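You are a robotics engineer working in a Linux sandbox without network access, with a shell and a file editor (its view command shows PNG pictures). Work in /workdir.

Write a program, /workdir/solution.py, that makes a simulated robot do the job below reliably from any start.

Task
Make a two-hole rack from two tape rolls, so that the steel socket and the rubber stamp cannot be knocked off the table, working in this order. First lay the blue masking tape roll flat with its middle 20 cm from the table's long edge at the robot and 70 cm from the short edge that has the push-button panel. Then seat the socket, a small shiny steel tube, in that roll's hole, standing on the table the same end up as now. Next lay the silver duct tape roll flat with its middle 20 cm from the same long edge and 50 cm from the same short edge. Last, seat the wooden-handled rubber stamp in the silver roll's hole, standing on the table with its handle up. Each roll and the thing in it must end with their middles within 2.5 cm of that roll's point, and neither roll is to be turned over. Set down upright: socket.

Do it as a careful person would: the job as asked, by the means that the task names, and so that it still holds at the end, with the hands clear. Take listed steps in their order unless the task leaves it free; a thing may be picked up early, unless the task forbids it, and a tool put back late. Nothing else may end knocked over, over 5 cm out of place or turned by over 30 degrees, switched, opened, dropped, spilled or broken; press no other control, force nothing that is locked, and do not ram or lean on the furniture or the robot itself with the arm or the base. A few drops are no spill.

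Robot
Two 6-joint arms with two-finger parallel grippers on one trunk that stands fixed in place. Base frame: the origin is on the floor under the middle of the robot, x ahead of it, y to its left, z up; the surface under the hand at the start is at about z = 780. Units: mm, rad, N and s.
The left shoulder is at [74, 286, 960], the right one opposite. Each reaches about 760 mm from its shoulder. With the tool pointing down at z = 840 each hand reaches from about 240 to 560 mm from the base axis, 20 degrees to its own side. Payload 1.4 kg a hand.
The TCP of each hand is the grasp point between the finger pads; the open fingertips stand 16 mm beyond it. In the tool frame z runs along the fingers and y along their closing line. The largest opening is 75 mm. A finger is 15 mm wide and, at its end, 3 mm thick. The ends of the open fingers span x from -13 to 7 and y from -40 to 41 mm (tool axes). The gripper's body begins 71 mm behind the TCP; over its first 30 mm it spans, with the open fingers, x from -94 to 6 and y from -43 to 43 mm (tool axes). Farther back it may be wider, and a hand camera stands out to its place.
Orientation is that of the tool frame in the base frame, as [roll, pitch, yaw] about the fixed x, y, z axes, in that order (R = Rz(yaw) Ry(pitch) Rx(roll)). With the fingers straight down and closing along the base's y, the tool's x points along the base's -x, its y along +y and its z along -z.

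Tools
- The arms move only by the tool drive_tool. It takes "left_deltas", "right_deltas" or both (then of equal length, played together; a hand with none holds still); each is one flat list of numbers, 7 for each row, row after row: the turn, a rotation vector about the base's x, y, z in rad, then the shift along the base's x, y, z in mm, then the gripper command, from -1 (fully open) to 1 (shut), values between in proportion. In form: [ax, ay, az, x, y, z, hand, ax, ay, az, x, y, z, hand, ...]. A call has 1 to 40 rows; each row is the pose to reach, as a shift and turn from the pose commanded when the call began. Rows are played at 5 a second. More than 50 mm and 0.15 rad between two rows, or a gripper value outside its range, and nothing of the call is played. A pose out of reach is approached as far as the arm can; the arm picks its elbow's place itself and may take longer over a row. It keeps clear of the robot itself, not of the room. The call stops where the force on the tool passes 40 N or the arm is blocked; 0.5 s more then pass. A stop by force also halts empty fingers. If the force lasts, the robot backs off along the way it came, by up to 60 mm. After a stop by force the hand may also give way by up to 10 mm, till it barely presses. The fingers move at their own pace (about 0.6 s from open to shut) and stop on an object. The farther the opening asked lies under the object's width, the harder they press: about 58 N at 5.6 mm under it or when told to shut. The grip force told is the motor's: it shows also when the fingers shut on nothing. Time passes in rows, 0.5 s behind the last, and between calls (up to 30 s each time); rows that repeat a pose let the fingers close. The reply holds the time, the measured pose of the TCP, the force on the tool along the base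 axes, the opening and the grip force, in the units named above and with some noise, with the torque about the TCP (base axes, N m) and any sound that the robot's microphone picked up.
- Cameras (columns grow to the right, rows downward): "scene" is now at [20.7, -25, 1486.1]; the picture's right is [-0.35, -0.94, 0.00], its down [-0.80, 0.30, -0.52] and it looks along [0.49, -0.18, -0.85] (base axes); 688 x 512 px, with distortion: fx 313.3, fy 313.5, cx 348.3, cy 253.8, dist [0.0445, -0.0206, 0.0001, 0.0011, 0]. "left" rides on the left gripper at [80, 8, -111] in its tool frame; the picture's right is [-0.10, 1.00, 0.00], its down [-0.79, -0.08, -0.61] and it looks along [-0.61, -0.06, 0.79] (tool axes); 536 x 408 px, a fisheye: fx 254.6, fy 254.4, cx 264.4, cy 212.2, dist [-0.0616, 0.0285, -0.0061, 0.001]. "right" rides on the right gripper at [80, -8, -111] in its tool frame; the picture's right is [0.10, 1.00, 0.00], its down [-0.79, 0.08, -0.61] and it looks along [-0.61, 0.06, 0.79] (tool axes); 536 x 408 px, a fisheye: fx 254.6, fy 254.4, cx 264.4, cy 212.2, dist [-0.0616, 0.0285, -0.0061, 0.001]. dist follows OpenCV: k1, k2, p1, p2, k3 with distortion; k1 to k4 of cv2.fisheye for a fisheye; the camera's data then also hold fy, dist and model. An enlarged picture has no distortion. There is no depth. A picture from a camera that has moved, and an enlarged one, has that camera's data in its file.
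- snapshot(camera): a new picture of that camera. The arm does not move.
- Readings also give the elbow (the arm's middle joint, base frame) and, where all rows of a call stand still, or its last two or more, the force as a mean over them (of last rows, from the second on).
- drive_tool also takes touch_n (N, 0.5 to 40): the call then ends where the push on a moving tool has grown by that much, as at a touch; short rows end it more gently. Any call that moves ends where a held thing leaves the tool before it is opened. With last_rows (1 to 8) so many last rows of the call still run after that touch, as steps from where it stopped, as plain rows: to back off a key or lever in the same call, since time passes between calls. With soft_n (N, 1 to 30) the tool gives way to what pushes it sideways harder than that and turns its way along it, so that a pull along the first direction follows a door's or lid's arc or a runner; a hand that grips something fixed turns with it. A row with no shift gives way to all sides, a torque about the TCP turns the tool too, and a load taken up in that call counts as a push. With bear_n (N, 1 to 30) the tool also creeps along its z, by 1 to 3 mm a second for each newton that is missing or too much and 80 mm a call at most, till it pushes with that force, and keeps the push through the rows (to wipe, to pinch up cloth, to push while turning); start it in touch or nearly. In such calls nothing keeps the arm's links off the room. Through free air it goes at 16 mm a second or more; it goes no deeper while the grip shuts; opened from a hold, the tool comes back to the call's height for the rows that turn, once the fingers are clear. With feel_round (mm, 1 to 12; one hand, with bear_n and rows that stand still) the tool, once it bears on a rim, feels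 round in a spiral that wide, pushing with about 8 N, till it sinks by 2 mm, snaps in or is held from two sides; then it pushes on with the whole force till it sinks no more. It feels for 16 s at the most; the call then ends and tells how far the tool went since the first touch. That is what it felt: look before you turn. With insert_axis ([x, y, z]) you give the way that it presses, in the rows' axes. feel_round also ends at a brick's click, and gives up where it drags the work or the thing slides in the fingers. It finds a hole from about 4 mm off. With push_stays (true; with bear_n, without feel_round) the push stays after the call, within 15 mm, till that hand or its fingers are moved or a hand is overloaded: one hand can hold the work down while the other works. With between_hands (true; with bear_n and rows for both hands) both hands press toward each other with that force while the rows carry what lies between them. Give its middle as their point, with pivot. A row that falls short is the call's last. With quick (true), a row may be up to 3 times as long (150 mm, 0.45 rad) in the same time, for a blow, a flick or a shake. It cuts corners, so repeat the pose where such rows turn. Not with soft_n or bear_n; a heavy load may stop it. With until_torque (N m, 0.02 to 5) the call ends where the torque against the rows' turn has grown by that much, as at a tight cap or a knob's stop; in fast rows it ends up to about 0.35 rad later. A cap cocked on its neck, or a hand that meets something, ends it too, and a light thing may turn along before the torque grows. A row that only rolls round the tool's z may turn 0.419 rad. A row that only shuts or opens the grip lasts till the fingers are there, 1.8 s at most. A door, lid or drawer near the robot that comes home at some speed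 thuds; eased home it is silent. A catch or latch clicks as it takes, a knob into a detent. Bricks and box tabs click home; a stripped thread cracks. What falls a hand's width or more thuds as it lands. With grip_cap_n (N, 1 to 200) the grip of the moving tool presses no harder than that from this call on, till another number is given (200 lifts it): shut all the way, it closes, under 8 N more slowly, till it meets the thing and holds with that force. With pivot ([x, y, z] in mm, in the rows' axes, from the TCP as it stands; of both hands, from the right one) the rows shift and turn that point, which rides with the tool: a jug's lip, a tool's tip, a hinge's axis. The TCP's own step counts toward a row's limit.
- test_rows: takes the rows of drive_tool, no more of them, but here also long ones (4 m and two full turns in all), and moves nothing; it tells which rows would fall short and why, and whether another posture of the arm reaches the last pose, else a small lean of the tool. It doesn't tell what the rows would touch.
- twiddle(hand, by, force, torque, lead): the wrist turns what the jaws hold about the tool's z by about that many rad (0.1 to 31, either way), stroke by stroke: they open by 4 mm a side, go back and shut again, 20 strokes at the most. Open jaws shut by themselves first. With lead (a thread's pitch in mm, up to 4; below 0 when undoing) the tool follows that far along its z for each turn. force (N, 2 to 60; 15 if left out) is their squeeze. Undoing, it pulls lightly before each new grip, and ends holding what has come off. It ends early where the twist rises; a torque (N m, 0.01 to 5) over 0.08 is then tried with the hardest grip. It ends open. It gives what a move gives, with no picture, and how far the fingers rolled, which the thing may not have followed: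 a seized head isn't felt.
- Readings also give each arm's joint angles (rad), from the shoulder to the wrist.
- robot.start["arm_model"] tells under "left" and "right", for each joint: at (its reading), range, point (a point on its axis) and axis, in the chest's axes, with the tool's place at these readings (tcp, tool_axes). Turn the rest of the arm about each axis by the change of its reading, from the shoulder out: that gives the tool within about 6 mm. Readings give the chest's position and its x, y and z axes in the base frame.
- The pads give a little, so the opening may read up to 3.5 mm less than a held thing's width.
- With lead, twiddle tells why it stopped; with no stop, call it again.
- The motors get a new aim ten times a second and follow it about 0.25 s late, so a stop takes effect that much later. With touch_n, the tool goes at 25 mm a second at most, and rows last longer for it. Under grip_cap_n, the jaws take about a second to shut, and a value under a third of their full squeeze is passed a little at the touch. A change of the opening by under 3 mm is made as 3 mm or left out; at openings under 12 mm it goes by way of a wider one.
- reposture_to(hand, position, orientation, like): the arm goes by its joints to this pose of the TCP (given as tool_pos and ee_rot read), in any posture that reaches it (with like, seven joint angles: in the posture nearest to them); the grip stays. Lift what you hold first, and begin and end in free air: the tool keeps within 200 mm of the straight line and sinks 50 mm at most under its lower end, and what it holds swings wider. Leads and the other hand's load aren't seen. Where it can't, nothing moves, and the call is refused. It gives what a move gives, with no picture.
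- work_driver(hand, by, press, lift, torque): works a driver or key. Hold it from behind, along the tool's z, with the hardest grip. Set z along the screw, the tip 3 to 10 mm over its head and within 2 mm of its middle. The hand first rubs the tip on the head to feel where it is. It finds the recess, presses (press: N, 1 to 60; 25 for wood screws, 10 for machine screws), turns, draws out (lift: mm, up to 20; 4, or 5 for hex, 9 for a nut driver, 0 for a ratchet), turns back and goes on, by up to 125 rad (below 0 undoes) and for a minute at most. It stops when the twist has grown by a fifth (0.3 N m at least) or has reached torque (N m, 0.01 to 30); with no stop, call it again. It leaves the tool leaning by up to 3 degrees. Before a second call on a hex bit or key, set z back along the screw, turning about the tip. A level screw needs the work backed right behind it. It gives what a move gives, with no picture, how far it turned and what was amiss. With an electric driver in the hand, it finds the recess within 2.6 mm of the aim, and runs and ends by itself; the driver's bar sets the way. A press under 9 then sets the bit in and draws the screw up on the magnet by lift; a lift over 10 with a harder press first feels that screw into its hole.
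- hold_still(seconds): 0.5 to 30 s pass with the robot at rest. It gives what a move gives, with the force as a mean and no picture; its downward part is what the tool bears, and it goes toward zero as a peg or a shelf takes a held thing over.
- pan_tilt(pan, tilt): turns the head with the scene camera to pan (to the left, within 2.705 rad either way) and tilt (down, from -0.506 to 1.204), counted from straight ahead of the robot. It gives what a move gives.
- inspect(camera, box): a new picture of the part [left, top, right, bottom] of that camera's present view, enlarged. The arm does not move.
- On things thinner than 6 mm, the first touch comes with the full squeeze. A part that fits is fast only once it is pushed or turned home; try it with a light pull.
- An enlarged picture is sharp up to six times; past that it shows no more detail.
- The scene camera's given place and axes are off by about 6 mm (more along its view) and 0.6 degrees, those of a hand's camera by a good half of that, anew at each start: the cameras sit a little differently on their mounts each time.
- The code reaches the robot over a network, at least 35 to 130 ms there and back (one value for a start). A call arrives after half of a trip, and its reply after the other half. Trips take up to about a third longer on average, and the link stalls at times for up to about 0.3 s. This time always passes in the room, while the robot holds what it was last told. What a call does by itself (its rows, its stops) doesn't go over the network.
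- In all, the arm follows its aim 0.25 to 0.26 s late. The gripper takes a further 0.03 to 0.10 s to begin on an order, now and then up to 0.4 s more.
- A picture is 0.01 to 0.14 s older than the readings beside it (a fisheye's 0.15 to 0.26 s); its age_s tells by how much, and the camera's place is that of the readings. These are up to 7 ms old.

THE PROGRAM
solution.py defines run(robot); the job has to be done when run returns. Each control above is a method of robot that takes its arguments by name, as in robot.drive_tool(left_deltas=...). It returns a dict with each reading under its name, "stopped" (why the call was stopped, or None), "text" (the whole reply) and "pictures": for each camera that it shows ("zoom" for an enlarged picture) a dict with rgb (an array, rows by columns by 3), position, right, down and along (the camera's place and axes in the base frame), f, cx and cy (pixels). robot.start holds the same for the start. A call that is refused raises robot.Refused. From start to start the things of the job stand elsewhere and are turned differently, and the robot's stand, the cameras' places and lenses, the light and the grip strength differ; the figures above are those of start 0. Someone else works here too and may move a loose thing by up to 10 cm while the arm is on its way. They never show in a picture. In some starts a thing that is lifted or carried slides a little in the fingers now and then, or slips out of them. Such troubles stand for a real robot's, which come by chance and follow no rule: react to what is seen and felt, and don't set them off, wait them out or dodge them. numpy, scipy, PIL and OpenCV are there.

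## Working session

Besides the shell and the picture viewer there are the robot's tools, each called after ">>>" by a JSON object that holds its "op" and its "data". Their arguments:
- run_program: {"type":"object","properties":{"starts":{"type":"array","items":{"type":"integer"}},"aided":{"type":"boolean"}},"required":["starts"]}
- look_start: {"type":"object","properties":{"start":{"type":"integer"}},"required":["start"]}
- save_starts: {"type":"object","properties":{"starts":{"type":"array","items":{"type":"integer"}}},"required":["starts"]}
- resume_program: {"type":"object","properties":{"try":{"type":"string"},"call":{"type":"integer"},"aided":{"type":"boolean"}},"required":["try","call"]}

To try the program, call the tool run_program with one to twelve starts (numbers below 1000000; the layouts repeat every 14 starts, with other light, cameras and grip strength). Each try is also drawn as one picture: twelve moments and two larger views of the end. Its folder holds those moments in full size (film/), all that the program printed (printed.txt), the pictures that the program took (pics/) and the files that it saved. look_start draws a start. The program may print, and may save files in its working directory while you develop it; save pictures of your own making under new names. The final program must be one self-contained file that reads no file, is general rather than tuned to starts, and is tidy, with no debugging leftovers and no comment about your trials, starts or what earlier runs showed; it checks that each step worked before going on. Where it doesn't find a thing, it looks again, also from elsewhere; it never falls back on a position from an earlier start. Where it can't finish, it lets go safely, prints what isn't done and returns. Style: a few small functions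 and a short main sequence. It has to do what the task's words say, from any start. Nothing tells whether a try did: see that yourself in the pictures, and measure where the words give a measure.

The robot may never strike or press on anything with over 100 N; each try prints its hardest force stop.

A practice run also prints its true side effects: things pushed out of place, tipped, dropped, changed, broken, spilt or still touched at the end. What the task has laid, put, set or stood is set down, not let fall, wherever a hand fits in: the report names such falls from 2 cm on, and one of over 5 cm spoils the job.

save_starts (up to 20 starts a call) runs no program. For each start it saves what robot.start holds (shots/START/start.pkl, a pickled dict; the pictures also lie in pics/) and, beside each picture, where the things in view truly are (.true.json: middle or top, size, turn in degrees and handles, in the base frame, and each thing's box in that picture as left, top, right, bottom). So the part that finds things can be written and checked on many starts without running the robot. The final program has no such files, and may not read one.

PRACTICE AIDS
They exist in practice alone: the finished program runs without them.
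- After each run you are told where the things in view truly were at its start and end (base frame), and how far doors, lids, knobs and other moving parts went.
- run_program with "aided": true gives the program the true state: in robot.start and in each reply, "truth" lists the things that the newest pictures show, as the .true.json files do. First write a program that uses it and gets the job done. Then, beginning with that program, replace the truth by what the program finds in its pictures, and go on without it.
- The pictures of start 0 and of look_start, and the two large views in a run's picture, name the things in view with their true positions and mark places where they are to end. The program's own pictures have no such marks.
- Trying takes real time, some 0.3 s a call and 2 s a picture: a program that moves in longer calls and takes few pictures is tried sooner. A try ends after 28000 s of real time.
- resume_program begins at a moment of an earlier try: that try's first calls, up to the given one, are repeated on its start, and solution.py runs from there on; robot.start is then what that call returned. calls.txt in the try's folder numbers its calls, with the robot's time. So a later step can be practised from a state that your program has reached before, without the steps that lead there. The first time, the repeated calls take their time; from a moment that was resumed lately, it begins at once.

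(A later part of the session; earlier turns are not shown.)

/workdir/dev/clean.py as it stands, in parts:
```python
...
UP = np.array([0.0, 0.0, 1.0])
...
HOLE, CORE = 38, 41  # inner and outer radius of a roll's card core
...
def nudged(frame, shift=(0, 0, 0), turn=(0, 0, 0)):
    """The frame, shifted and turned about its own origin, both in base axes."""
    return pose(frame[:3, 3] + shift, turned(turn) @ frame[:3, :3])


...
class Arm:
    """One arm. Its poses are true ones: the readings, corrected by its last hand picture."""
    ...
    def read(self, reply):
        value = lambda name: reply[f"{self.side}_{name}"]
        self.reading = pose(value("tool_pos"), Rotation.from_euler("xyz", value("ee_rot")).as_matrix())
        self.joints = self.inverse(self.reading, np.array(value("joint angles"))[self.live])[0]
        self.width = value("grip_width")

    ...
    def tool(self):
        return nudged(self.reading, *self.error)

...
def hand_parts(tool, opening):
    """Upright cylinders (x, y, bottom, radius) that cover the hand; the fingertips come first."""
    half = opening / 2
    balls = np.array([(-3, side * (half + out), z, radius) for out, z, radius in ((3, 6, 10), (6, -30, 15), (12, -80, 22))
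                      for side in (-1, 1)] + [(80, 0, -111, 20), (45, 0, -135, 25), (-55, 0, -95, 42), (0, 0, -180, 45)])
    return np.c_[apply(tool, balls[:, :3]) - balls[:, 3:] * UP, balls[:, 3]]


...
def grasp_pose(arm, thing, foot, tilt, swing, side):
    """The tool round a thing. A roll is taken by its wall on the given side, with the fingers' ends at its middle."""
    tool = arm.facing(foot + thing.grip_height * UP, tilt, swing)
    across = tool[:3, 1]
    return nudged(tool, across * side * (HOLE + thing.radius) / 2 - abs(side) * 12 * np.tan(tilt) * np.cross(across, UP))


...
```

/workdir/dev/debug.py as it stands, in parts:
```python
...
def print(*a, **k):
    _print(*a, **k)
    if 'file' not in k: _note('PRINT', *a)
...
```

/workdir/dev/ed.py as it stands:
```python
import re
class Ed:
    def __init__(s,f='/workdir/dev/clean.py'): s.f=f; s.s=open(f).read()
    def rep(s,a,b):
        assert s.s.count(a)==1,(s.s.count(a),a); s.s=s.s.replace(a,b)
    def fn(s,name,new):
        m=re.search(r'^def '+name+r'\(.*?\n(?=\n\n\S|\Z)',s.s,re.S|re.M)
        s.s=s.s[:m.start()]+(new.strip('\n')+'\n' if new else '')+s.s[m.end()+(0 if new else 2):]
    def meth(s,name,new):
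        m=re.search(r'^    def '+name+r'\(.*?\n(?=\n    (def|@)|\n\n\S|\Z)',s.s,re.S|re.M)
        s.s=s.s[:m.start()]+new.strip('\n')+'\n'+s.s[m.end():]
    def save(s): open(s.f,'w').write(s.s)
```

>>> {"op": "run_program", "data": {"starts": [55,56,57,58,59,60,61,62,63,64,65,66]}}

```text
start 55: the program ran to its end; ended at 314 s after 191 calls; force stops 0; side effects: none; picture: runs/020_start55/film.png
truly, at the start (base frame, mm): masking tape middle [439.0, -138.0, 792.0], turned -160.0 degrees; white table front strip top [435.0, -350.0, 780.0], turned -90.0 degrees; socket middle [413.0, 63.0, 794.0], turned -43.0 degrees; duct tape middle [531.0, 236.0, 804.0], turned 6.0 degrees; rubber stamp middle [660.0, 8.0, 819.0], turned -90.0 degrees; kitchen scale tare button middle [634.0, 175.0, 799.0], slid to -0.0 (shut 0.0, open 2.0); white box middle [680.0, -436.0, 837.0], turned -97.0 degrees
truly, at the end (base frame, mm): masking tape middle [510.0, -184.0, 792.0], turned -167.0 degrees; white table front strip top [435.0, -350.0, 780.0], turned -90.0 degrees; socket middle [514.0, -184.0, 794.0], turned -74.0 degrees; duct tape middle [508.0, 21.0, 804.0], turned -16.0 degrees; rubber stamp middle [511.0, 23.0, 819.0], turned -96.0 degrees
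truly, parts that move: kitchen scale tare button slides from 0 (shut) to 2 (open) mm: -0 at the start, -0 to -0 on the way, -0 at the end; belt start button slides from 0 (shut) to 4 (open) mm: -0 at the start, -0 to -0 on the way, -0 at the end; belt stop button slides from 0 (shut) to 4 (open) mm: -0 at the start, -0 to -0 on the way, -0 at the end; belt reset button slides from 0 (shut) to 4 (open) mm: -0 at the start, -0 to -0 on the way, -0 at the end
The rack is complete.

start 56: the program ran to its end; ended at 342 s after 232 calls; force stops 0; side effects: none; picture: runs/020_start56/film.png
truly, at the start (base frame, mm): masking tape middle [338.0, -340.0, 792.0], turned -30.0 degrees; white table front strip top [385.0, -350.0, 780.0], turned -90.0 degrees; socket middle [293.0, -210.0, 794.0], turned -99.0 degrees; duct tape middle [346.0, 151.0, 804.0], turned 148.0 degrees; rubber stamp middle [681.0, -128.0, 819.0], turned -90.0 degrees; white box middle [610.0, -369.0, 837.0], turned -86.0 degrees; kitchen scale tare button middle [584.0, 175.0, 799.0], slid to -0.0 (shut 0.0, open 2.0)
truly, at the end (base frame, mm): masking tape middle [458.0, -181.0, 792.0], turned 0.0 degrees; white table front strip top [385.0, -350.0, 780.0], turned -90.0 degrees; socket middle [463.0, -184.0, 794.0], turned -104.0 degrees; duct tape middle [460.0, 22.0, 804.0], turned 131.0 degrees; rubber stamp middle [464.0, 25.0, 819.0], turned -81.0 degrees
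truly, parts that move: kitchen scale tare button slides from 0 (shut) to 2 (open) mm: -0 at the start, -0 to -0 on the way, -0 at the end; belt start button slides from 0 (shut) to 4 (open) mm: -0 at the start, -0 to -0 on the way, -0 at the end; belt stop button slides from 0 (shut) to 4 (open) mm: -0 at the start, -0 to -0 on the way, -0 at the end
the silver duct tape roll slid in the fingers
The rack is complete.

start 57: the program ran to its end; ended at 301 s after 196 calls; force stops 0; side effects: none; picture: runs/020_start57/film.png
truly, at the start (base frame, mm): masking tape middle [459.0, -308.0, 792.0], turned 114.0 degrees; white table front strip top [435.0, -300.0, 780.0], turned -90.0 degrees; socket middle [365.0, -52.0, 794.0], turned 9.0 degrees; duct tape middle [535.0, 117.0, 804.0], turned -92.0 degrees; rubber stamp middle [679.0, -192.0, 819.0], turned -90.0 degrees; kitchen scale tare button middle [634.0, 225.0, 799.0], slid to -0.0 (shut 0.0, open 2.0)
truly, at the end (base frame, mm): masking tape middle [510.0, -125.0, 792.0], turned 133.0 degrees; white table front strip top [435.0, -300.0, 780.0], turned -90.0 degrees; socket middle [511.0, -127.0, 794.0], turned -13.0 degrees; duct tape middle [508.0, 75.0, 804.0], turned -98.0 degrees; rubber stamp middle [511.0, 79.0, 819.0], turned -59.0 degrees
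truly, parts that move: kitchen scale tare button slides from 0 (shut) to 2 (open) mm: -0 at the start, -0 to -0 on the way, -0 at the end; belt start button slides from 0 (shut) to 4 (open) mm: -0 at the start, -0 to -0 on the way, -0 at the end
The rack is complete.

start 58: the program ran to its end; ended at 300 s after 194 calls; force stops 0; side effects: none; picture: runs/020_start58/film.png
truly, at the start (base frame, mm): masking tape middle [361.0, -100.0, 792.0], turned 110.0 degrees; white table front strip top [385.0, -300.0, 780.0], turned -90.0 degrees; socket middle [326.0, 15.0, 794.0], turned -157.0 degrees; duct tape middle [353.0, 147.0, 804.0], turned 64.0 degrees; rubber stamp middle [612.0, -8.0, 819.0], turned -90.0 degrees; white box middle [610.0, -204.0, 837.0], turned -86.0 degrees; kitchen scale middle [670.0, 280.0, 789.0], turned -90.0 degrees
truly, at the end (base frame, mm): masking tape middle [461.0, -132.0, 792.0], turned 102.0 degrees; white table front strip top [385.0, -300.0, 780.0], turned -90.0 degrees; socket middle [464.0, -131.0, 794.0], turned 177.0 degrees; duct tape middle [458.0, 71.0, 804.0], turned 62.0 degrees; rubber stamp middle [460.0, 74.0, 819.0], turned -74.0 degrees
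truly, parts that move: belt start button slides from 0 (shut) to 4 (open) mm: -0 at the start, -0 to -0 on the way, -0 at the end; kitchen scale tare button slides from 0 (shut) to 2 (open) mm: -0 at the start, -0 to -0 on the way, -0 at the end; belt stop button slides from 0 (shut) to 4 (open) mm: -0 at the start, -0 to -0 on the way, -0 at the end
The rack is complete.

start 59: the program ran to its end; ended at 343 s after 219 calls; force stops 0; side effects: none; picture: runs/020_start59/film.png
truly, at the start (base frame, mm): masking tape middle [435.0, -252.0, 792.0], turned 76.0 degrees; white table front strip top [435.0, -300.0, 780.0], turned -90.0 degrees; socket middle [415.0, 59.0, 794.0], turned 28.0 degrees; duct tape middle [435.0, 231.0, 804.0], turned -73.0 degrees; rubber stamp middle [701.0, -88.0, 819.0], turned -90.0 degrees; white box middle [680.0, -450.0, 837.0], turned -97.0 degrees
truly, at the end (base frame, mm): masking tape middle [509.0, -128.0, 792.0], turned 91.0 degrees; white table front strip top [435.0, -300.0, 780.0], turned -90.0 degrees; socket middle [510.0, -127.0, 794.0], turned 14.0 degrees; duct tape middle [505.0, 68.0, 804.0], turned -90.0 degrees; rubber stamp middle [506.0, 73.0, 819.0], turned -40.0 degrees
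truly, parts that move: kitchen scale tare button slides from 0 (shut) to 2 (open) mm: -0 at the start, -0 to -0 on the way, -0 at the end; belt start button slides from 0 (shut) to 4 (open) mm: -0 at the start, -0 to -0 on the way, -0 at the end
the socket is not where it was seen
The rack is complete.

start 60: the program ran to its end; ended at 307 s after 197 calls; force stops 0; side effects: none; picture: runs/020_start60/film.png
truly, at the start (base frame, mm): masking tape middle [458.0, -267.0, 792.0], turned 114.0 degrees; white table front strip top [485.0, -300.0, 780.0], turned -90.0 degrees; socket middle [515.0, 144.0, 794.0], turned -14.0 degrees; duct tape middle [482.0, 289.0, 804.0], turned 112.0 degrees; rubber stamp middle [681.0, 82.0, 819.0], turned -90.0 degrees
truly, at the end (base frame, mm): masking tape middle [561.0, -131.0, 792.0], turned 131.0 degrees; white table front strip top [485.0, -300.0, 780.0], turned -90.0 degrees; socket middle [567.0, -132.0, 794.0], turned -40.0 degrees; duct tape middle [558.0, 68.0, 804.0], turned 92.0 degrees; rubber stamp middle [560.0, 67.0, 819.0], turned -67.0 degrees
truly, parts that move: kitchen scale tare button slides from 0 (shut) to 2 (open) mm: -0 at the start, -0 to -0 on the way, -0 at the end; belt start button slides from 0 (shut) to 4 (open) mm: -0 at the start, -0 to -0 on the way, -0 at the end; belt stop button slides from 0 (shut) to 4 (open) mm: -0 at the start, -0 to -0 on the way, -0 at the end; belt reset button slides from 0 (shut) to 4 (open) mm: -0 at the start, -0 to -0 on the way, -0 at the end
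The rack is complete.

start 61: the program ran to its end; ended at 297 s after 197 calls; force stops 0; side effects: none; picture: runs/020_start61/film.png
truly, at the start (base frame, mm): masking tape middle [507.0, -202.0, 792.0], turned 17.0 degrees; white table front strip top [485.0, -350.0, 780.0], turned -90.0 degrees; socket middle [488.0, -62.0, 794.0], turned -61.0 degrees; duct tape middle [461.0, 192.0, 804.0], turned 130.0 degrees; rubber stamp middle [697.0, -33.0, 819.0], turned -90.0 degrees
truly, at the end (base frame, mm): masking tape middle [562.0, -181.0, 792.0], turned 19.0 degrees; white table front strip top [485.0, -350.0, 780.0], turned -90.0 degrees; socket middle [565.0, -182.0, 794.0], turned -75.0 degrees; duct tape middle [557.0, 19.0, 804.0], turned 123.0 degrees; rubber stamp middle [559.0, 22.0, 819.0], turned -80.0 degrees
truly, parts that move: kitchen scale tare button slides from 0 (shut) to 2 (open) mm: -0 at the start, -0 to -0 on the way, -0 at the end; belt start button slides from 0 (shut) to 4 (open) mm: -0 at the start, -0 to -0 on the way, -0 at the end
The rack is complete.

start 62: the program ran to its end; ended at 346 s after 217 calls; force stops 0; side effects: none; picture: runs/020_start62/film.png
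truly, at the start (base frame, mm): masking tape middle [417.0, 0.0, 792.0], turned -79.0 degrees; white table front strip top [485.0, -250.0, 780.0], turned -90.0 degrees; socket middle [560.0, 140.0, 794.0], turned -127.0 degrees; duct tape middle [469.0, 311.0, 804.0], turned 65.0 degrees; rubber stamp middle [628.0, 243.0, 819.0], turned -90.0 degrees
truly, at the end (base frame, mm): masking tape middle [562.0, -84.0, 792.0], turned -91.0 degrees; white table front strip top [485.0, -250.0, 780.0], turned -90.0 degrees; socket middle [564.0, -89.0, 794.0], turned -156.0 degrees; duct tape middle [557.0, 122.0, 804.0], turned 45.0 degrees; rubber stamp middle [561.0, 119.0, 819.0], turned -103.0 degrees
truly, parts that move: kitchen scale tare button slides from 0 (shut) to 2 (open) mm: -0 at the start, -0 to -0 on the way, -0 at the end; belt start button slides from 0 (shut) to 4 (open) mm: -0 at the start, -0 to -0 on the way, -0 at the end; belt stop button slides from 0 (shut) to 4 (open) mm: -0 at the start, -0 to -0 on the way, -0 at the end; belt reset button slides from 0 (shut) to 4 (open) mm: -0 at the start, -0 to -0 on the way, -0 at the end; belt direction switch turns from 0 (shut) to 90 (open) degrees: 0 at the start, 0 to 0 on the way, 0 at the end
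the fingers do not hold the blue masking tape roll
The rack is complete.

start 63: the program ran to its end; ended at 303 s after 196 calls; force stops 0; side effects: none; picture: runs/020_start63/film.png
truly, at the start (base frame, mm): masking tape middle [493.0, -279.0, 792.0], turned 30.0 degrees; white table front strip top [435.0, -300.0, 780.0], turned -90.0 degrees; socket middle [430.0, 163.0, 794.0], turned 116.0 degrees; duct tape middle [491.0, 264.0, 804.0], turned 163.0 degrees; rubber stamp middle [686.0, 69.0, 819.0], turned -90.0 degrees
truly, at the end (base frame, mm): masking tape middle [510.0, -130.0, 792.0], turned 50.0 degrees; white table front strip top [435.0, -300.0, 780.0], turned -90.0 degrees; socket middle [515.0, -130.0, 794.0], turned 81.0 degrees; duct tape middle [510.0, 68.0, 804.0], turned 139.0 degrees; rubber stamp middle [514.0, 66.0, 819.0], turned -84.0 degrees
truly, parts that move: kitchen scale tare button slides from 0 (shut) to 2 (open) mm: -0 at the start, -0 to -0 on the way, -0 at the end; belt start button slides from 0 (shut) to 4 (open) mm: -0 at the start, -0 to -0 on the way, -0 at the end; belt stop button slides from 0 (shut) to 4 (open) mm: -0 at the start, -0 to -0 on the way, -0 at the end
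The rack is complete.

start 64: the program ran to its end; ended at 308 s after 192 calls; force stops 0; side effects: none; picture: runs/020_start64/film.png
truly, at the start (base frame, mm): masking tape middle [482.0, -258.0, 792.0], turned 112.0 degrees; white table front strip top [435.0, -350.0, 780.0], turned -90.0 degrees; socket middle [333.0, -87.0, 794.0], turned 131.0 degrees; duct tape middle [419.0, 164.0, 804.0], turned -179.0 degrees; rubber stamp middle [672.0, -120.0, 819.0], turned -90.0 degrees; white box middle [660.0, -252.0, 837.0], turned -86.0 degrees; kitchen scale tare button middle [634.0, 175.0, 799.0], slid to -0.0 (shut 0.0, open 2.0); white box middle [680.0, -472.0, 837.0], turned -97.0 degrees
truly, at the end (base frame, mm): masking tape middle [509.0, -182.0, 792.0], turned 123.0 degrees; white table front strip top [435.0, -350.0, 780.0], turned -90.0 degrees; socket middle [511.0, -184.0, 794.0], turned 108.0 degrees; duct tape middle [507.0, 16.0, 804.0], turned 173.0 degrees; rubber stamp middle [511.0, 21.0, 819.0], turned -43.0 degrees
truly, parts that move: kitchen scale tare button slides from 0 (shut) to 2 (open) mm: -0 at the start, -0 to -0 on the way, -0 at the end; belt start button slides from 0 (shut) to 4 (open) mm: -0 at the start, -0 to -0 on the way, -0 at the end; belt stop button slides from 0 (shut) to 4 (open) mm: -0 at the start, -0 to -0 on the way, -0 at the end
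The rack is complete.

start 65: the program ran to its end; ended at 297 s after 195 calls; force stops 0; side effects: none; picture: runs/020_start65/film.png
truly, at the start (base frame, mm): masking tape middle [350.0, -243.0, 792.0], turned 114.0 degrees; white table front strip top [385.0, -250.0, 780.0], turned -90.0 degrees; socket middle [388.0, 97.0, 794.0], turned 157.0 degrees; duct tape middle [420.0, 294.0, 804.0], turned -144.0 degrees; rubber stamp middle [669.0, 48.0, 819.0], turned -90.0 degrees; kitchen scale tare button middle [584.0, 275.0, 799.0], slid to -0.0 (shut 0.0, open 2.0); white box middle [610.0, -168.0, 837.0], turned -86.0 degrees
truly, at the end (base frame, mm): masking tape middle [459.0, -83.0, 792.0], turned 131.0 degrees; white table front strip top [385.0, -250.0, 780.0], turned -90.0 degrees; socket middle [463.0, -83.0, 794.0], turned 146.0 degrees; duct tape middle [460.0, 114.0, 804.0], turned -164.0 degrees; rubber stamp middle [462.0, 111.0, 819.0], turned -64.0 degrees
truly, parts that move: kitchen scale tare button slides from 0 (shut) to 2 (open) mm: -0 at the start, -0 to -0 on the way, -0 at the end; belt start button slides from 0 (shut) to 4 (open) mm: -0 at the start, -0 to -0 on the way, -0 at the end; belt stop button slides from 0 (shut) to 4 (open) mm: -0 at the start, -0 to -0 on the way, -0 at the end
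The rack is complete.

start 66: the program ran to its end; ended at 308 s after 203 calls; force stops 0; side effects: none; picture: runs/020_start66/film.png
truly, at the start (base frame, mm): masking tape middle [514.0, -192.0, 792.0], turned 128.0 degrees; white table front strip top [435.0, -250.0, 780.0], turned -90.0 degrees; socket middle [366.0, 82.0, 794.0], turned -76.0 degrees; duct tape middle [435.0, 291.0, 804.0], turned 90.0 degrees; rubber stamp middle [658.0, 127.0, 819.0], turned -90.0 degrees; white box middle [680.0, -308.0, 837.0], turned -97.0 degrees
truly, at the end (base frame, mm): masking tape middle [513.0, -78.0, 792.0], turned 147.0 degrees; white table front strip top [435.0, -250.0, 780.0], turned -90.0 degrees; socket middle [518.0, -77.0, 794.0], turned -92.0 degrees; duct tape middle [508.0, 120.0, 804.0], turned 68.0 degrees; rubber stamp middle [510.0, 117.0, 819.0], turned -67.0 degrees
truly, parts that move: kitchen scale tare button slides from 0 (shut) to 2 (open) mm: -0 at the start, -0 to -0 on the way, -0 at the end; belt start button slides from 0 (shut) to 4 (open) mm: -0 at the start, -0 to -0 on the way, -0 at the end; belt stop button slides from 0 (shut) to 4 (open) mm: -0 at the start, -0 to -0 on the way, -0 at the end; belt reset button slides from 0 (shut) to 4 (open) mm: -0 at the start, -0 to -0 on the way, -0 at the end
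The rack is complete.
```

View /workdir/runs/020_start62/film.png

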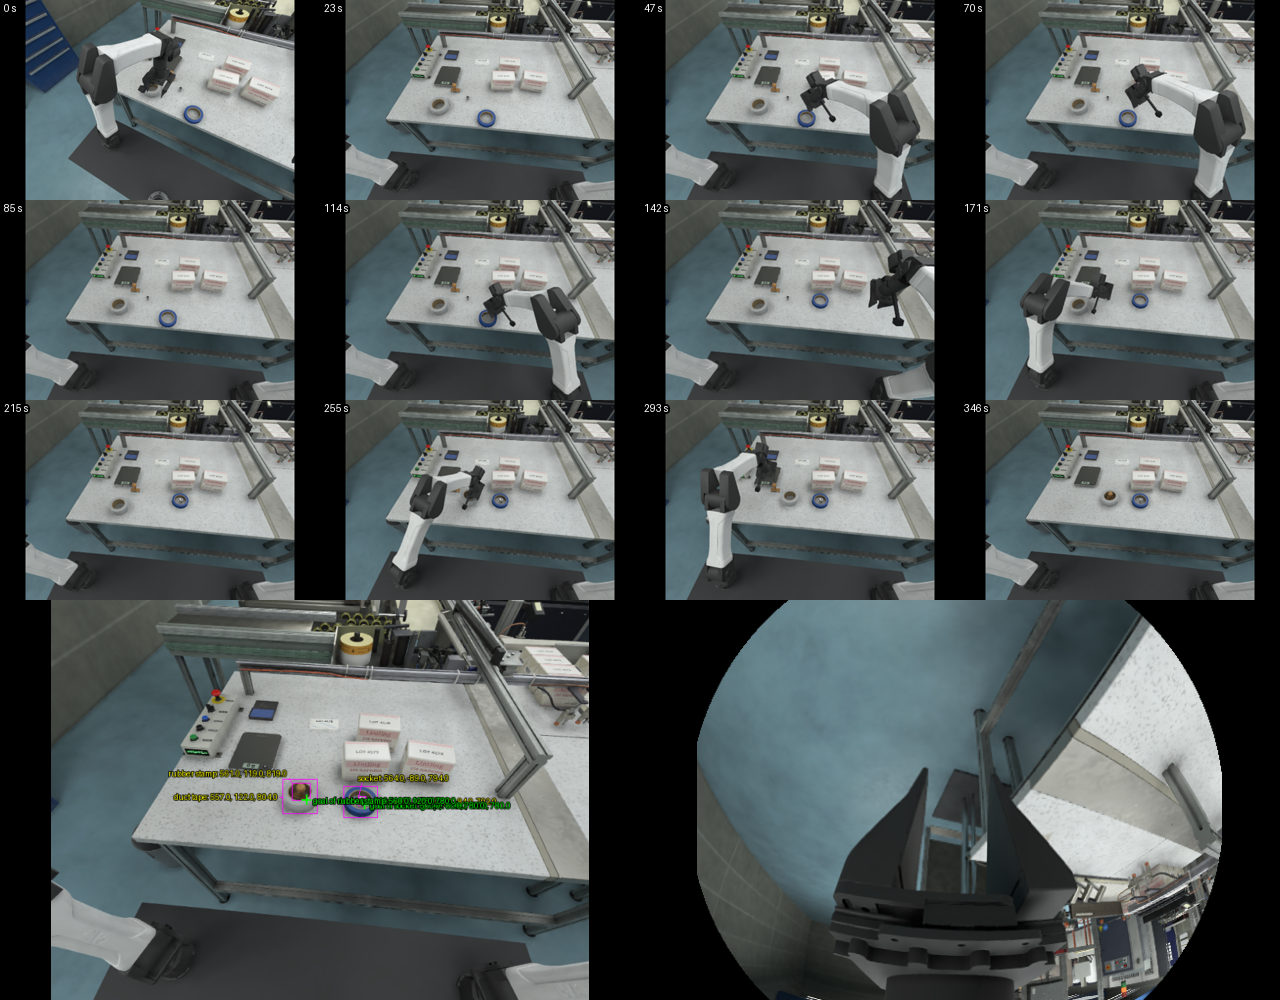

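```bash
cd /workdir; ls runs/020_start62 runs/020_start62/pics | head -70; sed -n 20,75p runs/020_start62/calls.txt | tr '\n' ';'
```

```text
runs/020_start62:
calls.txt
film
film.png
pics
printed.txt
solution.py

runs/020_start62/pics:
000_left.json
000_left.png
000_right.json
000_right.png
000_scene.json
000_scene.png
003_zoom.json
003_zoom.png
005_zoom.json
005_zoom.png
012_zoom.json
012_zoom.png
014_zoom.json
014_zoom.png
019_scene.json
019_scene.png
020_zoom.json
020_zoom.png
021_zoom.json
021_zoom.png
022_zoom.json
022_zoom.png
023_zoom.json
023_zoom.png
024_zoom.json
024_zoom.png
025_zoom.json
025_zoom.png
031_right.json
031_right.png
037_right.json
037_right.png
041_right.json
041_right.png
042_right.json
042_right.png
056_scene.json
056_scene.png
057_zoom.json
057_zoom.png
058_zoom.json
058_zoom.png
059_zoom.json
059_zoom.png
060_zoom.json
060_zoom.png
061_zoom.json
061_zoom.png
062_zoom.json
062_zoom.png
068_right.json
068_right.png
070_right.json
070_right.png
074_right.json
074_right.png
075_right.json
075_right.png
079_right.json
079_right.png
081_right.json
20 26.8 s inspect;21 27.5 s inspect;22 28.2 s inspect;23 38.9 s drive_tool;24 47.0 s drive_tool;25 47.0 s snapshot;26 52.0 s drive_tool;27 53.0 s drive_tool;28 54.0 s drive_tool;29 55.0 s drive_tool;30 55.1 s snapshot;31 59.1 s drive_tool;32 60.5 s drive_tool;33 60.5 s snapshot;34 63.6 s snapshot;35 64.8 s drive_tool;36 66.1 s drive_tool;37 67.3 s drive_tool;38 68.3 s drive_tool;39 69.9 s drive_tool;40 71.5 s drive_tool;41 74.9 s drive_tool;42 78.9 s drive_tool;43 80.0 s pan_tilt;44 80.1 s snapshot;45 80.6 s inspect;46 81.8 s inspect;47 82.7 s inspect;48 83.5 s inspect;49 84.7 s inspect;50 85.3 s inspect;51 96.6 s drive_tool;52 104.8 s drive_tool;53 104.8 s snapshot;54 109.5 s drive_tool;55 109.5 s snapshot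;56 113.7 s drive_tool;57 114.9 s drive_tool;58 115.0 s snapshot;59 118.0 s snapshot;60 119.2 s drive_tool;61 120.2 s drive_tool;62 120.3 s snapshot;63 123.2 s drive_tool;64 123.3 s snapshot;65 123.4 s snapshot;66 127.5 s drive_tool;67 128.7 s drive_tool;68 129.7 s drive_tool;69 130.7 s drive_tool;70 131.7 s drive_tool;71 132.7 s drive_tool;72 133.5 s drive_tool;73 134.7 s drive_tool;74 135.6 s drive_tool;75 137.2 s drive_tool;
```

```bash
cd /workdir/dev; python3 - <<'E'
from ed import Ed
e=Ed()
e.rep('''    half = opening / 2
    balls = np.array([(-3, side * (half + out), z, radius) for out, z, radius in ((3, 6, 10), (6, -30, 15), (12, -80, 22))
                      for side in (-1, 1)] + [(80, 0, -111, 20), (45, 0, -135, 25), (-55, 0, -95, 42), (0, 0, -180, 45)])
''','''    fingers = [(-3, side * (opening / 2 + out), z, radius)
               for out, z, radius in ((3, 6, 10), (6, -30, 15), (12, -80, 22)) for side in (-1, 1)]
    camera, body = [(80, 0, -111, 20), (45, 0, -135, 25)], [(-55, 0, -95, 42), (0, 0, -180, 45)]
    balls = np.array(fingers + camera + body)
''')
e.rep('''    across = tool[:3, 1]
    return nudged(tool, across * side * (HOLE + thing.radius) / 2 - abs(side) * 12 * np.tan(tilt) * np.cross(across, UP))
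''','''    across, ahead = tool[:3, 1], np.cross(tool[:3, 1], UP)
    return nudged(tool, across * side * (HOLE + thing.radius) / 2 - ahead * abs(side) * 12 * np.tan(tilt))
''')
e.rep('''"""Takes a hand picture and learns from it where the tool truly is. Later pictures may show too little table."""''','''"""Takes a hand picture and, if it shows enough of the table, learns from it where the tool truly is."""''')
e.save()
E
cd ..; cp dev/clean.py solution.py; python3 - <<'E'
import ast,re
src=open('/workdir/solution.py').read(); t=ast.parse(src)
names=[n.name for n in ast.walk(t) if isinstance(n,(ast.FunctionDef,ast.ClassDef))]+[a.asname or a.name for n in t.body if isinstance(n,(ast.Import,ast.ImportFrom)) for a in n.names]+[x.id for n in t.body if isinstance(n,ast.Assign) for tg in n.targets for x in ast.walk(tg) if isinstance(x,ast.Name)]
print('unused',[n for n in names if len(re.findall(r'\b'+n+r'\b',src))<2]); print(max(map(len,src.split('\n'))), 'open(' in src, 'truth' in src)
import sys; sys.path.insert(0,'/workdir'); sys.path.insert(0,'/workdir/runs/020_start62')
import importlib.util,numpy as np
def load(p):
    s=importlib.util.spec_from_file_location('m',p); m=importlib.util.module_from_spec(s); s.loader.exec_module(m); return m
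a,b=load('/workdir/solution.py'),load('/workdir/runs/020_start62/solution.py')
import pickle,types
st=pickle.load(open('/workdir/shots/0/start.pkl','rb')); arm=a.Arm(types.SimpleNamespace(start=st),'left')
g=[m.grasp_pose(arm,m.BLUE,np.array([400.,100,780]),.5,.25,-1) for m in (a,b)]
print(np.abs(g[0]-g[1]).max(), np.abs(a.hand_parts(g[0],40)-b.hand_parts(g[0],40)).max())
E
md5sum solution.py
```

```text
unused ['run']
120 False False
0.0 0.0
543bc418112bbd9127c5cfde94bb078f  solution.py
```

>>> {"op": "run_program", "data": {"starts": [67,68,69,170,171,172,173,174,175,176,177,178]}}

```text
start 67: the program ran to its end; ended at 285 s after 196 calls; force stops 0; side effects: none; picture: runs/021_start67/film.png
truly, at the start (base frame, mm): masking tape middle [403.0, -297.0, 792.0], turned 63.0 degrees; white table front strip top [435.0, -300.0, 780.0], turned -90.0 degrees; socket middle [399.0, 15.0, 794.0], turned -57.0 degrees; duct tape middle [359.0, 268.0, 804.0], turned -168.0 degrees; rubber stamp middle [748.0, 114.0, 819.0], turned -90.0 degrees
truly, at the end (base frame, mm): masking tape middle [512.0, -131.0, 792.0], turned 85.0 degrees; white table front strip top [435.0, -300.0, 780.0], turned -90.0 degrees; socket middle [517.0, -129.0, 794.0], turned -81.0 degrees; duct tape middle [505.0, 69.0, 804.0], turned 171.0 degrees; rubber stamp middle [508.0, 66.0, 819.0], turned -102.0 degrees
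truly, parts that move: kitchen scale tare button slides from 0 (shut) to 2 (open) mm: -0 at the start, -0 to -0 on the way, -0 at the end; belt start button slides from 0 (shut) to 4 (open) mm: -0 at the start, -0 to -0 on the way, -0 at the end; belt stop button slides from 0 (shut) to 4 (open) mm: -0 at the start, -0 to -0 on the way, -0 at the end; belt reset button slides from 0 (shut) to 4 (open) mm: -0 at the start, -0 to -0 on the way, -0 at the end; belt direction switch turns from 0 (shut) to 90 (open) degrees: 0 at the start, 0 to 0 on the way, 0 at the end
The rack is complete.

start 68: the program ran to its end; ended at 280 s after 191 calls; force stops 0; side effects: none; picture: runs/021_start68/film.png
truly, at the start (base frame, mm): masking tape middle [417.0, -316.0, 792.0], turned 18.0 degrees; white table front strip top [435.0, -300.0, 780.0], turned -90.0 degrees; socket middle [467.0, 6.0, 794.0], turned 120.0 degrees; duct tape middle [383.0, 237.0, 804.0], turned -111.0 degrees; rubber stamp middle [649.0, 131.0, 819.0], turned -90.0 degrees; white box middle [660.0, -188.0, 837.0], turned -86.0 degrees
truly, at the end (base frame, mm): masking tape middle [511.0, -130.0, 792.0], turned 42.0 degrees; white table front strip top [435.0, -300.0, 780.0], turned -90.0 degrees; socket middle [513.0, -131.0, 794.0], turned 103.0 degrees; duct tape middle [509.0, 69.0, 804.0], turned -124.0 degrees; rubber stamp middle [513.0, 68.0, 819.0], turned -87.0 degrees
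truly, parts that move: kitchen scale tare button slides from 0 (shut) to 2 (open) mm: -0 at the start, -0 to -0 on the way, -0 at the end; belt start button slides from 0 (shut) to 4 (open) mm: -0 at the start, -0 to -0 on the way, -0 at the end; belt stop button slides from 0 (shut) to 4 (open) mm: -0 at the start, -0 to -0 on the way, -0 at the end; belt reset button slides from 0 (shut) to 4 (open) mm: -0 at the start, -0 to -0 on the way, -0 at the end; belt direction switch turns from 0 (shut) to 90 (open) degrees: 0 at the start, 0 to 0 on the way, 0 at the end
The rack is complete.

start 69: the program ran to its end; ended at 330 s after 214 calls; force stops 0; side effects: none; picture: runs/021_start69/film.png
truly, at the start (base frame, mm): masking tape middle [439.0, -138.0, 792.0], turned -160.0 degrees; white table front strip top [435.0, -350.0, 780.0], turned -90.0 degrees; socket middle [413.0, 63.0, 794.0], turned -43.0 degrees; duct tape middle [531.0, 236.0, 804.0], turned 6.0 degrees; rubber stamp middle [660.0, 8.0, 819.0], turned -90.0 degrees; white box middle [660.0, -216.0, 837.0], turned -86.0 degrees
truly, at the end (base frame, mm): masking tape middle [509.0, -183.0, 792.0], turned -167.0 degrees; white table front strip top [435.0, -350.0, 780.0], turned -90.0 degrees; socket middle [515.0, -182.0, 794.0], turned -74.0 degrees; duct tape middle [510.0, 17.0, 804.0], turned -32.0 degrees; rubber stamp middle [512.0, 19.0, 819.0], turned -96.0 degrees
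truly, parts that move: belt start button slides from 0 (shut) to 4 (open) mm: -0 at the start, -0 to -0 on the way, -0 at the end; kitchen scale tare button slides from 0 (shut) to 2 (open) mm: -0 at the start, -0 to -0 on the way, -0 at the end; belt stop button slides from 0 (shut) to 4 (open) mm: -0 at the start, -0 to -0 on the way, -0 at the end; belt reset button slides from 0 (shut) to 4 (open) mm: -0 at the start, -0 to -0 on the way, -0 at the end; belt direction switch turns from 0 (shut) to 90 (open) degrees: 0 at the start, 0 to 0 on the way, 0 at the end
the silver duct tape roll is not where it was seen
The rack is complete.

start 170: the program ran to its end; ended at 292 s after 194 calls; force stops 0; side effects: none; picture: runs/021_start170/film.png
truly, at the start (base frame, mm): masking tape middle [361.0, -100.0, 792.0], turned 110.0 degrees; white table front strip top [385.0, -300.0, 780.0], turned -90.0 degrees; socket middle [326.0, 15.0, 794.0], turned -157.0 degrees; duct tape middle [353.0, 147.0, 804.0], turned 64.0 degrees; rubber stamp middle [612.0, -8.0, 819.0], turned -90.0 degrees; white box middle [610.0, -204.0, 837.0], turned -86.0 degrees; kitchen scale middle [670.0, 280.0, 789.0], turned -90.0 degrees
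truly, at the end (base frame, mm): masking tape middle [463.0, -131.0, 792.0], turned 101.0 degrees; white table front strip top [385.0, -300.0, 780.0], turned -90.0 degrees; socket middle [468.0, -130.0, 794.0], turned 177.0 degrees; duct tape middle [460.0, 70.0, 804.0], turned 62.0 degrees; rubber stamp middle [461.0, 72.0, 819.0], turned -75.0 degrees
truly, parts that move: belt start button slides from 0 (shut) to 4 (open) mm: -0 at the start, -0 to -0 on the way, -0 at the end; kitchen scale tare button slides from 0 (shut) to 2 (open) mm: -0 at the start, -0 to -0 on the way, -0 at the end; belt stop button slides from 0 (shut) to 4 (open) mm: -0 at the start, -0 to -0 on the way, -0 at the end
The rack is complete.

start 171: the program ran to its end; ended at 356 s after 236 calls; force stops 0; side effects: none; picture: runs/021_start171/film.png
truly, at the start (base frame, mm): masking tape middle [435.0, -252.0, 792.0], turned 76.0 degrees; white table front strip top [435.0, -300.0, 780.0], turned -90.0 degrees; socket middle [415.0, 59.0, 794.0], turned 28.0 degrees; duct tape middle [435.0, 231.0, 804.0], turned -73.0 degrees; rubber stamp middle [701.0, -88.0, 819.0], turned -90.0 degrees; white box middle [680.0, -450.0, 837.0], turned -97.0 degrees
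truly, at the end (base frame, mm): masking tape middle [512.0, -129.0, 792.0], turned 91.0 degrees; white table front strip top [435.0, -300.0, 780.0], turned -90.0 degrees; socket middle [515.0, -131.0, 794.0], turned 23.0 degrees; duct tape middle [506.0, 69.0, 804.0], turned -88.0 degrees; rubber stamp middle [509.0, 71.0, 819.0], turned -55.0 degrees
truly, parts that move: kitchen scale tare button slides from 0 (shut) to 2 (open) mm: -0 at the start, -0 to -0 on the way, -0 at the end; belt start button slides from 0 (shut) to 4 (open) mm: -0 at the start, -0 to -0 on the way, -0 at the end
the socket slid in the fingers
The rack is complete.

start 172: the program ran to its end; ended at 288 s after 197 calls; force stops 0; side effects: none; picture: runs/021_start172/film.png
truly, at the start (base frame, mm): masking tape middle [458.0, -267.0, 792.0], turned 114.0 degrees; white table front strip top [485.0, -300.0, 780.0], turned -90.0 degrees; socket middle [515.0, 144.0, 794.0], turned -14.0 degrees; duct tape middle [482.0, 289.0, 804.0], turned 112.0 degrees; rubber stamp middle [681.0, 82.0, 819.0], turned -90.0 degrees
truly, at the end (base frame, mm): masking tape middle [560.0, -132.0, 792.0], turned 129.0 degrees; white table front strip top [485.0, -300.0, 780.0], turned -90.0 degrees; socket middle [564.0, -132.0, 794.0], turned -41.0 degrees; duct tape middle [559.0, 66.0, 804.0], turned 95.0 degrees; rubber stamp middle [563.0, 62.0, 819.0], turned -81.0 degrees
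truly, parts that move: kitchen scale tare button slides from 0 (shut) to 2 (open) mm: -0 at the start, -0 to -0 on the way, -0 at the end; belt start button slides from 0 (shut) to 4 (open) mm: -0 at the start, -0 to -0 on the way, -0 at the end; belt stop button slides from 0 (shut) to 4 (open) mm: -0 at the start, -0 to -0 on the way, -0 at the end
The rack is complete.

start 173: the program ran to its end; ended at 297 s after 194 calls; force stops 0; side effects: none; picture: runs/021_start173/film.png
truly, at the start (base frame, mm): masking tape middle [507.0, -202.0, 792.0], turned 17.0 degrees; white table front strip top [485.0, -350.0, 780.0], turned -90.0 degrees; socket middle [488.0, -62.0, 794.0], turned -61.0 degrees; duct tape middle [461.0, 192.0, 804.0], turned 130.0 degrees; rubber stamp middle [697.0, -33.0, 819.0], turned -90.0 degrees
truly, at the end (base frame, mm): masking tape middle [560.0, -179.0, 792.0], turned 20.0 degrees; white table front strip top [485.0, -350.0, 780.0], turned -90.0 degrees; socket middle [563.0, -179.0, 794.0], turned -76.0 degrees; duct tape middle [556.0, 18.0, 804.0], turned 123.0 degrees; rubber stamp middle [560.0, 21.0, 819.0], turned -80.0 degrees
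truly, parts that move: kitchen scale tare button slides from 0 (shut) to 2 (open) mm: -0 at the start, -0 to -0 on the way, -0 at the end; belt start button slides from 0 (shut) to 4 (open) mm: -0 at the start, -0 to -0 on the way, -0 at the end
The rack is complete.

start 174: the program ran to its end; ended at 371 s after 245 calls; force stops 0; side effects: none; picture: runs/021_start174/film.png
truly, at the start (base frame, mm): masking tape middle [417.0, 0.0, 792.0], turned -79.0 degrees; white table front strip top [485.0, -250.0, 780.0], turned -90.0 degrees; socket middle [560.0, 140.0, 794.0], turned -127.0 degrees; duct tape middle [469.0, 311.0, 804.0], turned 65.0 degrees; rubber stamp middle [628.0, 243.0, 819.0], turned -90.0 degrees
truly, at the end (base frame, mm): masking tape middle [561.0, -82.0, 792.0], turned -85.0 degrees; white table front strip top [485.0, -250.0, 780.0], turned -90.0 degrees; socket middle [559.0, -83.0, 794.0], turned -161.0 degrees; duct tape middle [559.0, 115.0, 804.0], turned 43.0 degrees; rubber stamp middle [565.0, 114.0, 819.0], turned -104.0 degrees
truly, parts that move: kitchen scale tare button slides from 0 (shut) to 2 (open) mm: -0 at the start, -0 to -0 on the way, -0 at the end; belt start button slides from 0 (shut) to 4 (open) mm: -0 at the start, -0 to -0 on the way, -0 at the end; belt stop button slides from 0 (shut) to 4 (open) mm: -0 at the start, -0 to -0 on the way, -0 at the end; belt reset button slides from 0 (shut) to 4 (open) mm: -0 at the start, -0 to -0 on the way, -0 at the end; belt direction switch turns from 0 (shut) to 90 (open) degrees: 0 at the start, 0 to 0 on the way, 0 at the end
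the fingers do not hold the blue masking tape roll
the blue masking tape roll is not where it was seen
The rack is complete.

start 175: the program ran to its end; ended at 315 s after 208 calls; force stops 0; side effects: none; picture: runs/021_start175/film.png
truly, at the start (base frame, mm): masking tape middle [493.0, -279.0, 792.0], turned 30.0 degrees; white table front strip top [435.0, -300.0, 780.0], turned -90.0 degrees; socket middle [430.0, 163.0, 794.0], turned 116.0 degrees; duct tape middle [491.0, 264.0, 804.0], turned 163.0 degrees; rubber stamp middle [686.0, 69.0, 819.0], turned -90.0 degrees; white box middle [680.0, -380.0, 837.0], turned -97.0 degrees
truly, at the end (base frame, mm): masking tape middle [509.0, -132.0, 792.0], turned 61.0 degrees; white table front strip top [435.0, -300.0, 780.0], turned -90.0 degrees; socket middle [515.0, -131.0, 794.0], turned 81.0 degrees; duct tape middle [509.0, 69.0, 804.0], turned 142.0 degrees; rubber stamp middle [511.0, 66.0, 819.0], turned -84.0 degrees
truly, parts that move: kitchen scale tare button slides from 0 (shut) to 2 (open) mm: -0 at the start, -0 to -0 on the way, -0 at the end; belt start button slides from 0 (shut) to 4 (open) mm: -0 at the start, -0 to -0 on the way, -0 at the end; belt stop button slides from 0 (shut) to 4 (open) mm: -0 at the start, -0 to -0 on the way, -0 at the end
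the blue masking tape roll is not where it was seen
The rack is complete.

start 176: the program ran to its end; ended at 280 s after 189 calls; force stops 0; side effects: none; picture: runs/021_start176/film.png
truly, at the start (base frame, mm): masking tape middle [482.0, -258.0, 792.0], turned 112.0 degrees; white table front strip top [435.0, -350.0, 780.0], turned -90.0 degrees; socket middle [333.0, -87.0, 794.0], turned 131.0 degrees; duct tape middle [419.0, 164.0, 804.0], turned -179.0 degrees; rubber stamp middle [672.0, -120.0, 819.0], turned -90.0 degrees; white box middle [660.0, -252.0, 837.0], turned -86.0 degrees
truly, at the end (base frame, mm): masking tape middle [507.0, -182.0, 792.0], turned 123.0 degrees; white table front strip top [435.0, -350.0, 780.0], turned -90.0 degrees; socket middle [510.0, -181.0, 794.0], turned 108.0 degrees; duct tape middle [506.0, 17.0, 804.0], turned 173.0 degrees; rubber stamp middle [508.0, 20.0, 819.0], turned -42.0 degrees
truly, parts that move: belt start button slides from 0 (shut) to 4 (open) mm: -0 at the start, -0 to -0 on the way, -0 at the end; kitchen scale tare button slides from 0 (shut) to 2 (open) mm: -0 at the start, -0 to -0 on the way, -0 at the end; belt stop button slides from 0 (shut) to 4 (open) mm: -0 at the start, -0 to -0 on the way, -0 at the end
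The rack is complete.

start 177: the program ran to its end; ended at 324 s after 224 calls; force stops 0; side effects: none; picture: runs/021_start177/film.png
truly, at the start (base frame, mm): masking tape middle [350.0, -243.0, 792.0], turned 114.0 degrees; white table front strip top [385.0, -250.0, 780.0], turned -90.0 degrees; socket middle [388.0, 97.0, 794.0], turned 157.0 degrees; duct tape middle [420.0, 294.0, 804.0], turned -144.0 degrees; rubber stamp middle [669.0, 48.0, 819.0], turned -90.0 degrees; white box middle [610.0, -168.0, 837.0], turned -86.0 degrees; kitchen scale tare button middle [584.0, 275.0, 799.0], slid to -0.0 (shut 0.0, open 2.0); white box middle [630.0, -388.0, 837.0], turned -97.0 degrees
truly, at the end (base frame, mm): masking tape middle [463.0, -84.0, 792.0], turned 132.0 degrees; white table front strip top [385.0, -250.0, 780.0], turned -90.0 degrees; socket middle [466.0, -83.0, 794.0], turned 147.0 degrees; duct tape middle [458.0, 117.0, 804.0], turned -165.0 degrees; rubber stamp middle [460.0, 114.0, 819.0], turned -78.0 degrees
truly, parts that move: kitchen scale tare button slides from 0 (shut) to 2 (open) mm: -0 at the start, -0 to -0 on the way, -0 at the end; belt start button slides from 0 (shut) to 4 (open) mm: -0 at the start, -0 to -0 on the way, -0 at the end; belt stop button slides from 0 (shut) to 4 (open) mm: -0 at the start, -0 to -0 on the way, -0 at the end
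the blue masking tape roll is not where it was seen
The rack is complete.

start 178: the program ran to its end; ended at 346 s after 215 calls; force stops 0; side effects: none; picture: runs/021_start178/film.png
truly, at the start (base frame, mm): masking tape middle [514.0, -192.0, 792.0], turned 128.0 degrees; white table front strip top [435.0, -250.0, 780.0], turned -90.0 degrees; socket middle [366.0, 82.0, 794.0], turned -76.0 degrees; duct tape middle [435.0, 291.0, 804.0], turned 90.0 degrees; rubber stamp middle [658.0, 127.0, 819.0], turned -90.0 degrees; white box middle [680.0, -308.0, 837.0], turned -97.0 degrees
truly, at the end (base frame, mm): masking tape middle [511.0, -81.0, 792.0], turned 143.0 degrees; white table front strip top [435.0, -250.0, 780.0], turned -90.0 degrees; socket middle [515.0, -78.0, 794.0], turned -95.0 degrees; duct tape middle [510.0, 116.0, 804.0], turned 55.0 degrees; rubber stamp middle [513.0, 113.0, 819.0], turned -67.0 degrees
truly, parts that move: kitchen scale tare button slides from 0 (shut) to 2 (open) mm: -0 at the start, -0 to -0 on the way, -0 at the end; belt start button slides from 0 (shut) to 4 (open) mm: -0 at the start, -0 to -0 on the way, -0 at the end; belt stop button slides from 0 (shut) to 4 (open) mm: -0 at the start, -0 to -0 on the way, -0 at the end
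the socket is not where it was seen
The rack is complete.
```

```bash
cd /workdir; sed -n 20,60p runs/021_start174/calls.txt | tr '\n' ';'; echo; ls runs/021_start174/pics | grep -E "right.png|left.png" | head -12 | tr '\n' ' '; grep -l "masking tape.*true \[417.0, 0.0" runs/01*/notes.txt; for r in $(grep -l "masking tape.*true \[417.0, 0.0" runs/01[1-5]*/notes.txt); do grep -m1 "PLAN blue" $r | cut -c1-160; cat $(dirname $r)/printed.txt; done
python3 - <<'E'
import cv2,numpy as np,glob
rows=[]
for run in ('020_start62','021_start174'):
    fs=[f for f in sorted(glob.glob(f'/workdir/runs/{run}/pics/*_right.png')) if '000' not in f][:4]; print(fs)
    rows.append(np.hstack([cv2.resize(cv2.imread(f)[20:340,90:450],None,fx=.9,fy=.9) for f in fs]))
cv2.imwrite('/tmp/a.png',np.vstack(rows))
E
```

```text
20 24.5 s inspect;21 25.0 s inspect;22 25.4 s inspect;23 33.8 s drive_tool;24 41.8 s drive_tool;25 41.9 s snapshot;26 45.7 s drive_tool;27 46.7 s drive_tool;28 47.6 s drive_tool;29 47.7 s snapshot;30 50.9 s drive_tool;31 51.9 s drive_tool;32 53.0 s drive_tool;33 53.0 s snapshot;34 55.5 s snapshot;35 56.9 s drive_tool;36 58.1 s drive_tool;37 59.0 s drive_tool;38 60.6 s drive_tool;39 62.1 s drive_tool;40 65.5 s drive_tool;41 69.5 s drive_tool;42 70.6 s pan_tilt;43 70.6 s snapshot;44 71.2 s inspect;45 73.5 s inspect;46 74.1 s inspect;47 74.6 s inspect;48 76.1 s inspect;49 76.6 s inspect;50 86.0 s drive_tool;51 94.0 s drive_tool;52 94.0 s snapshot;53 97.6 s drive_tool;54 98.5 s drive_tool;55 99.5 s drive_tool;56 99.5 s snapshot;57 102.9 s drive_tool;58 103.9 s drive_tool;59 105.5 s drive_tool;60 107.0 s drive_tool;
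000_left.png 000_right.png 030_right.png 035_right.png 040_right.png 041_right.png 065_right.png 070_right.png 091_right.png 095_right.png 100_right.png 101_right.png runs/010_start6/notes.txt
runs/011_start20/notes.txt
runs/012_start34/notes.txt
runs/013_start34/notes.txt
runs/015_start48/notes.txt
runs/017_start6/notes.txt
runs/019_start6/notes.txt
[22 t=22] PLAN blue masking tape roll right [441.9 -33.9 801. ] tilt 25.0 head 41 -> [ 572.4 -120.8  801. ] tilt 25.0 head 24 3.2s
The rack is complete.
[22 t=23] PLAN blue masking tape roll right [435.5 -36.8 801. ] tilt 25.0 head 41 -> [ 566.3 -124.2  801. ] tilt 25.0 head 24 4.2s
The rack is complete.
[22 t=23] PLAN blue masking tape roll right [435.5 -36.8 801. ] tilt 25.0 head 41 -> [ 566.3 -124.2  801. ] tilt 25.0 head 24 3.9s
[22 t=21] PLAN blue masking tape roll right [444.5 -29.8 801. ] tilt 25.0 head 41 -> [ 575.8 -115.8  801. ] tilt 25.0 head 25 4.3s
the blue masking tape roll is no longer where it was
The rack is complete.
['/workdir/runs/020_start62/pics/031_right.png', '/workdir/runs/020_start62/pics/037_right.png', '/workdir/runs/020_start62/pics/041_right.png', '/workdir/runs/020_start62/pics/042_right.png']
['/workdir/runs/021_start174/pics/030_right.png', '/workdir/runs/021_start174/pics/035_right.png', '/workdir/runs/021_start174/pics/040_right.png', '/workdir/runs/021_start174/pics/041_right.png']
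```

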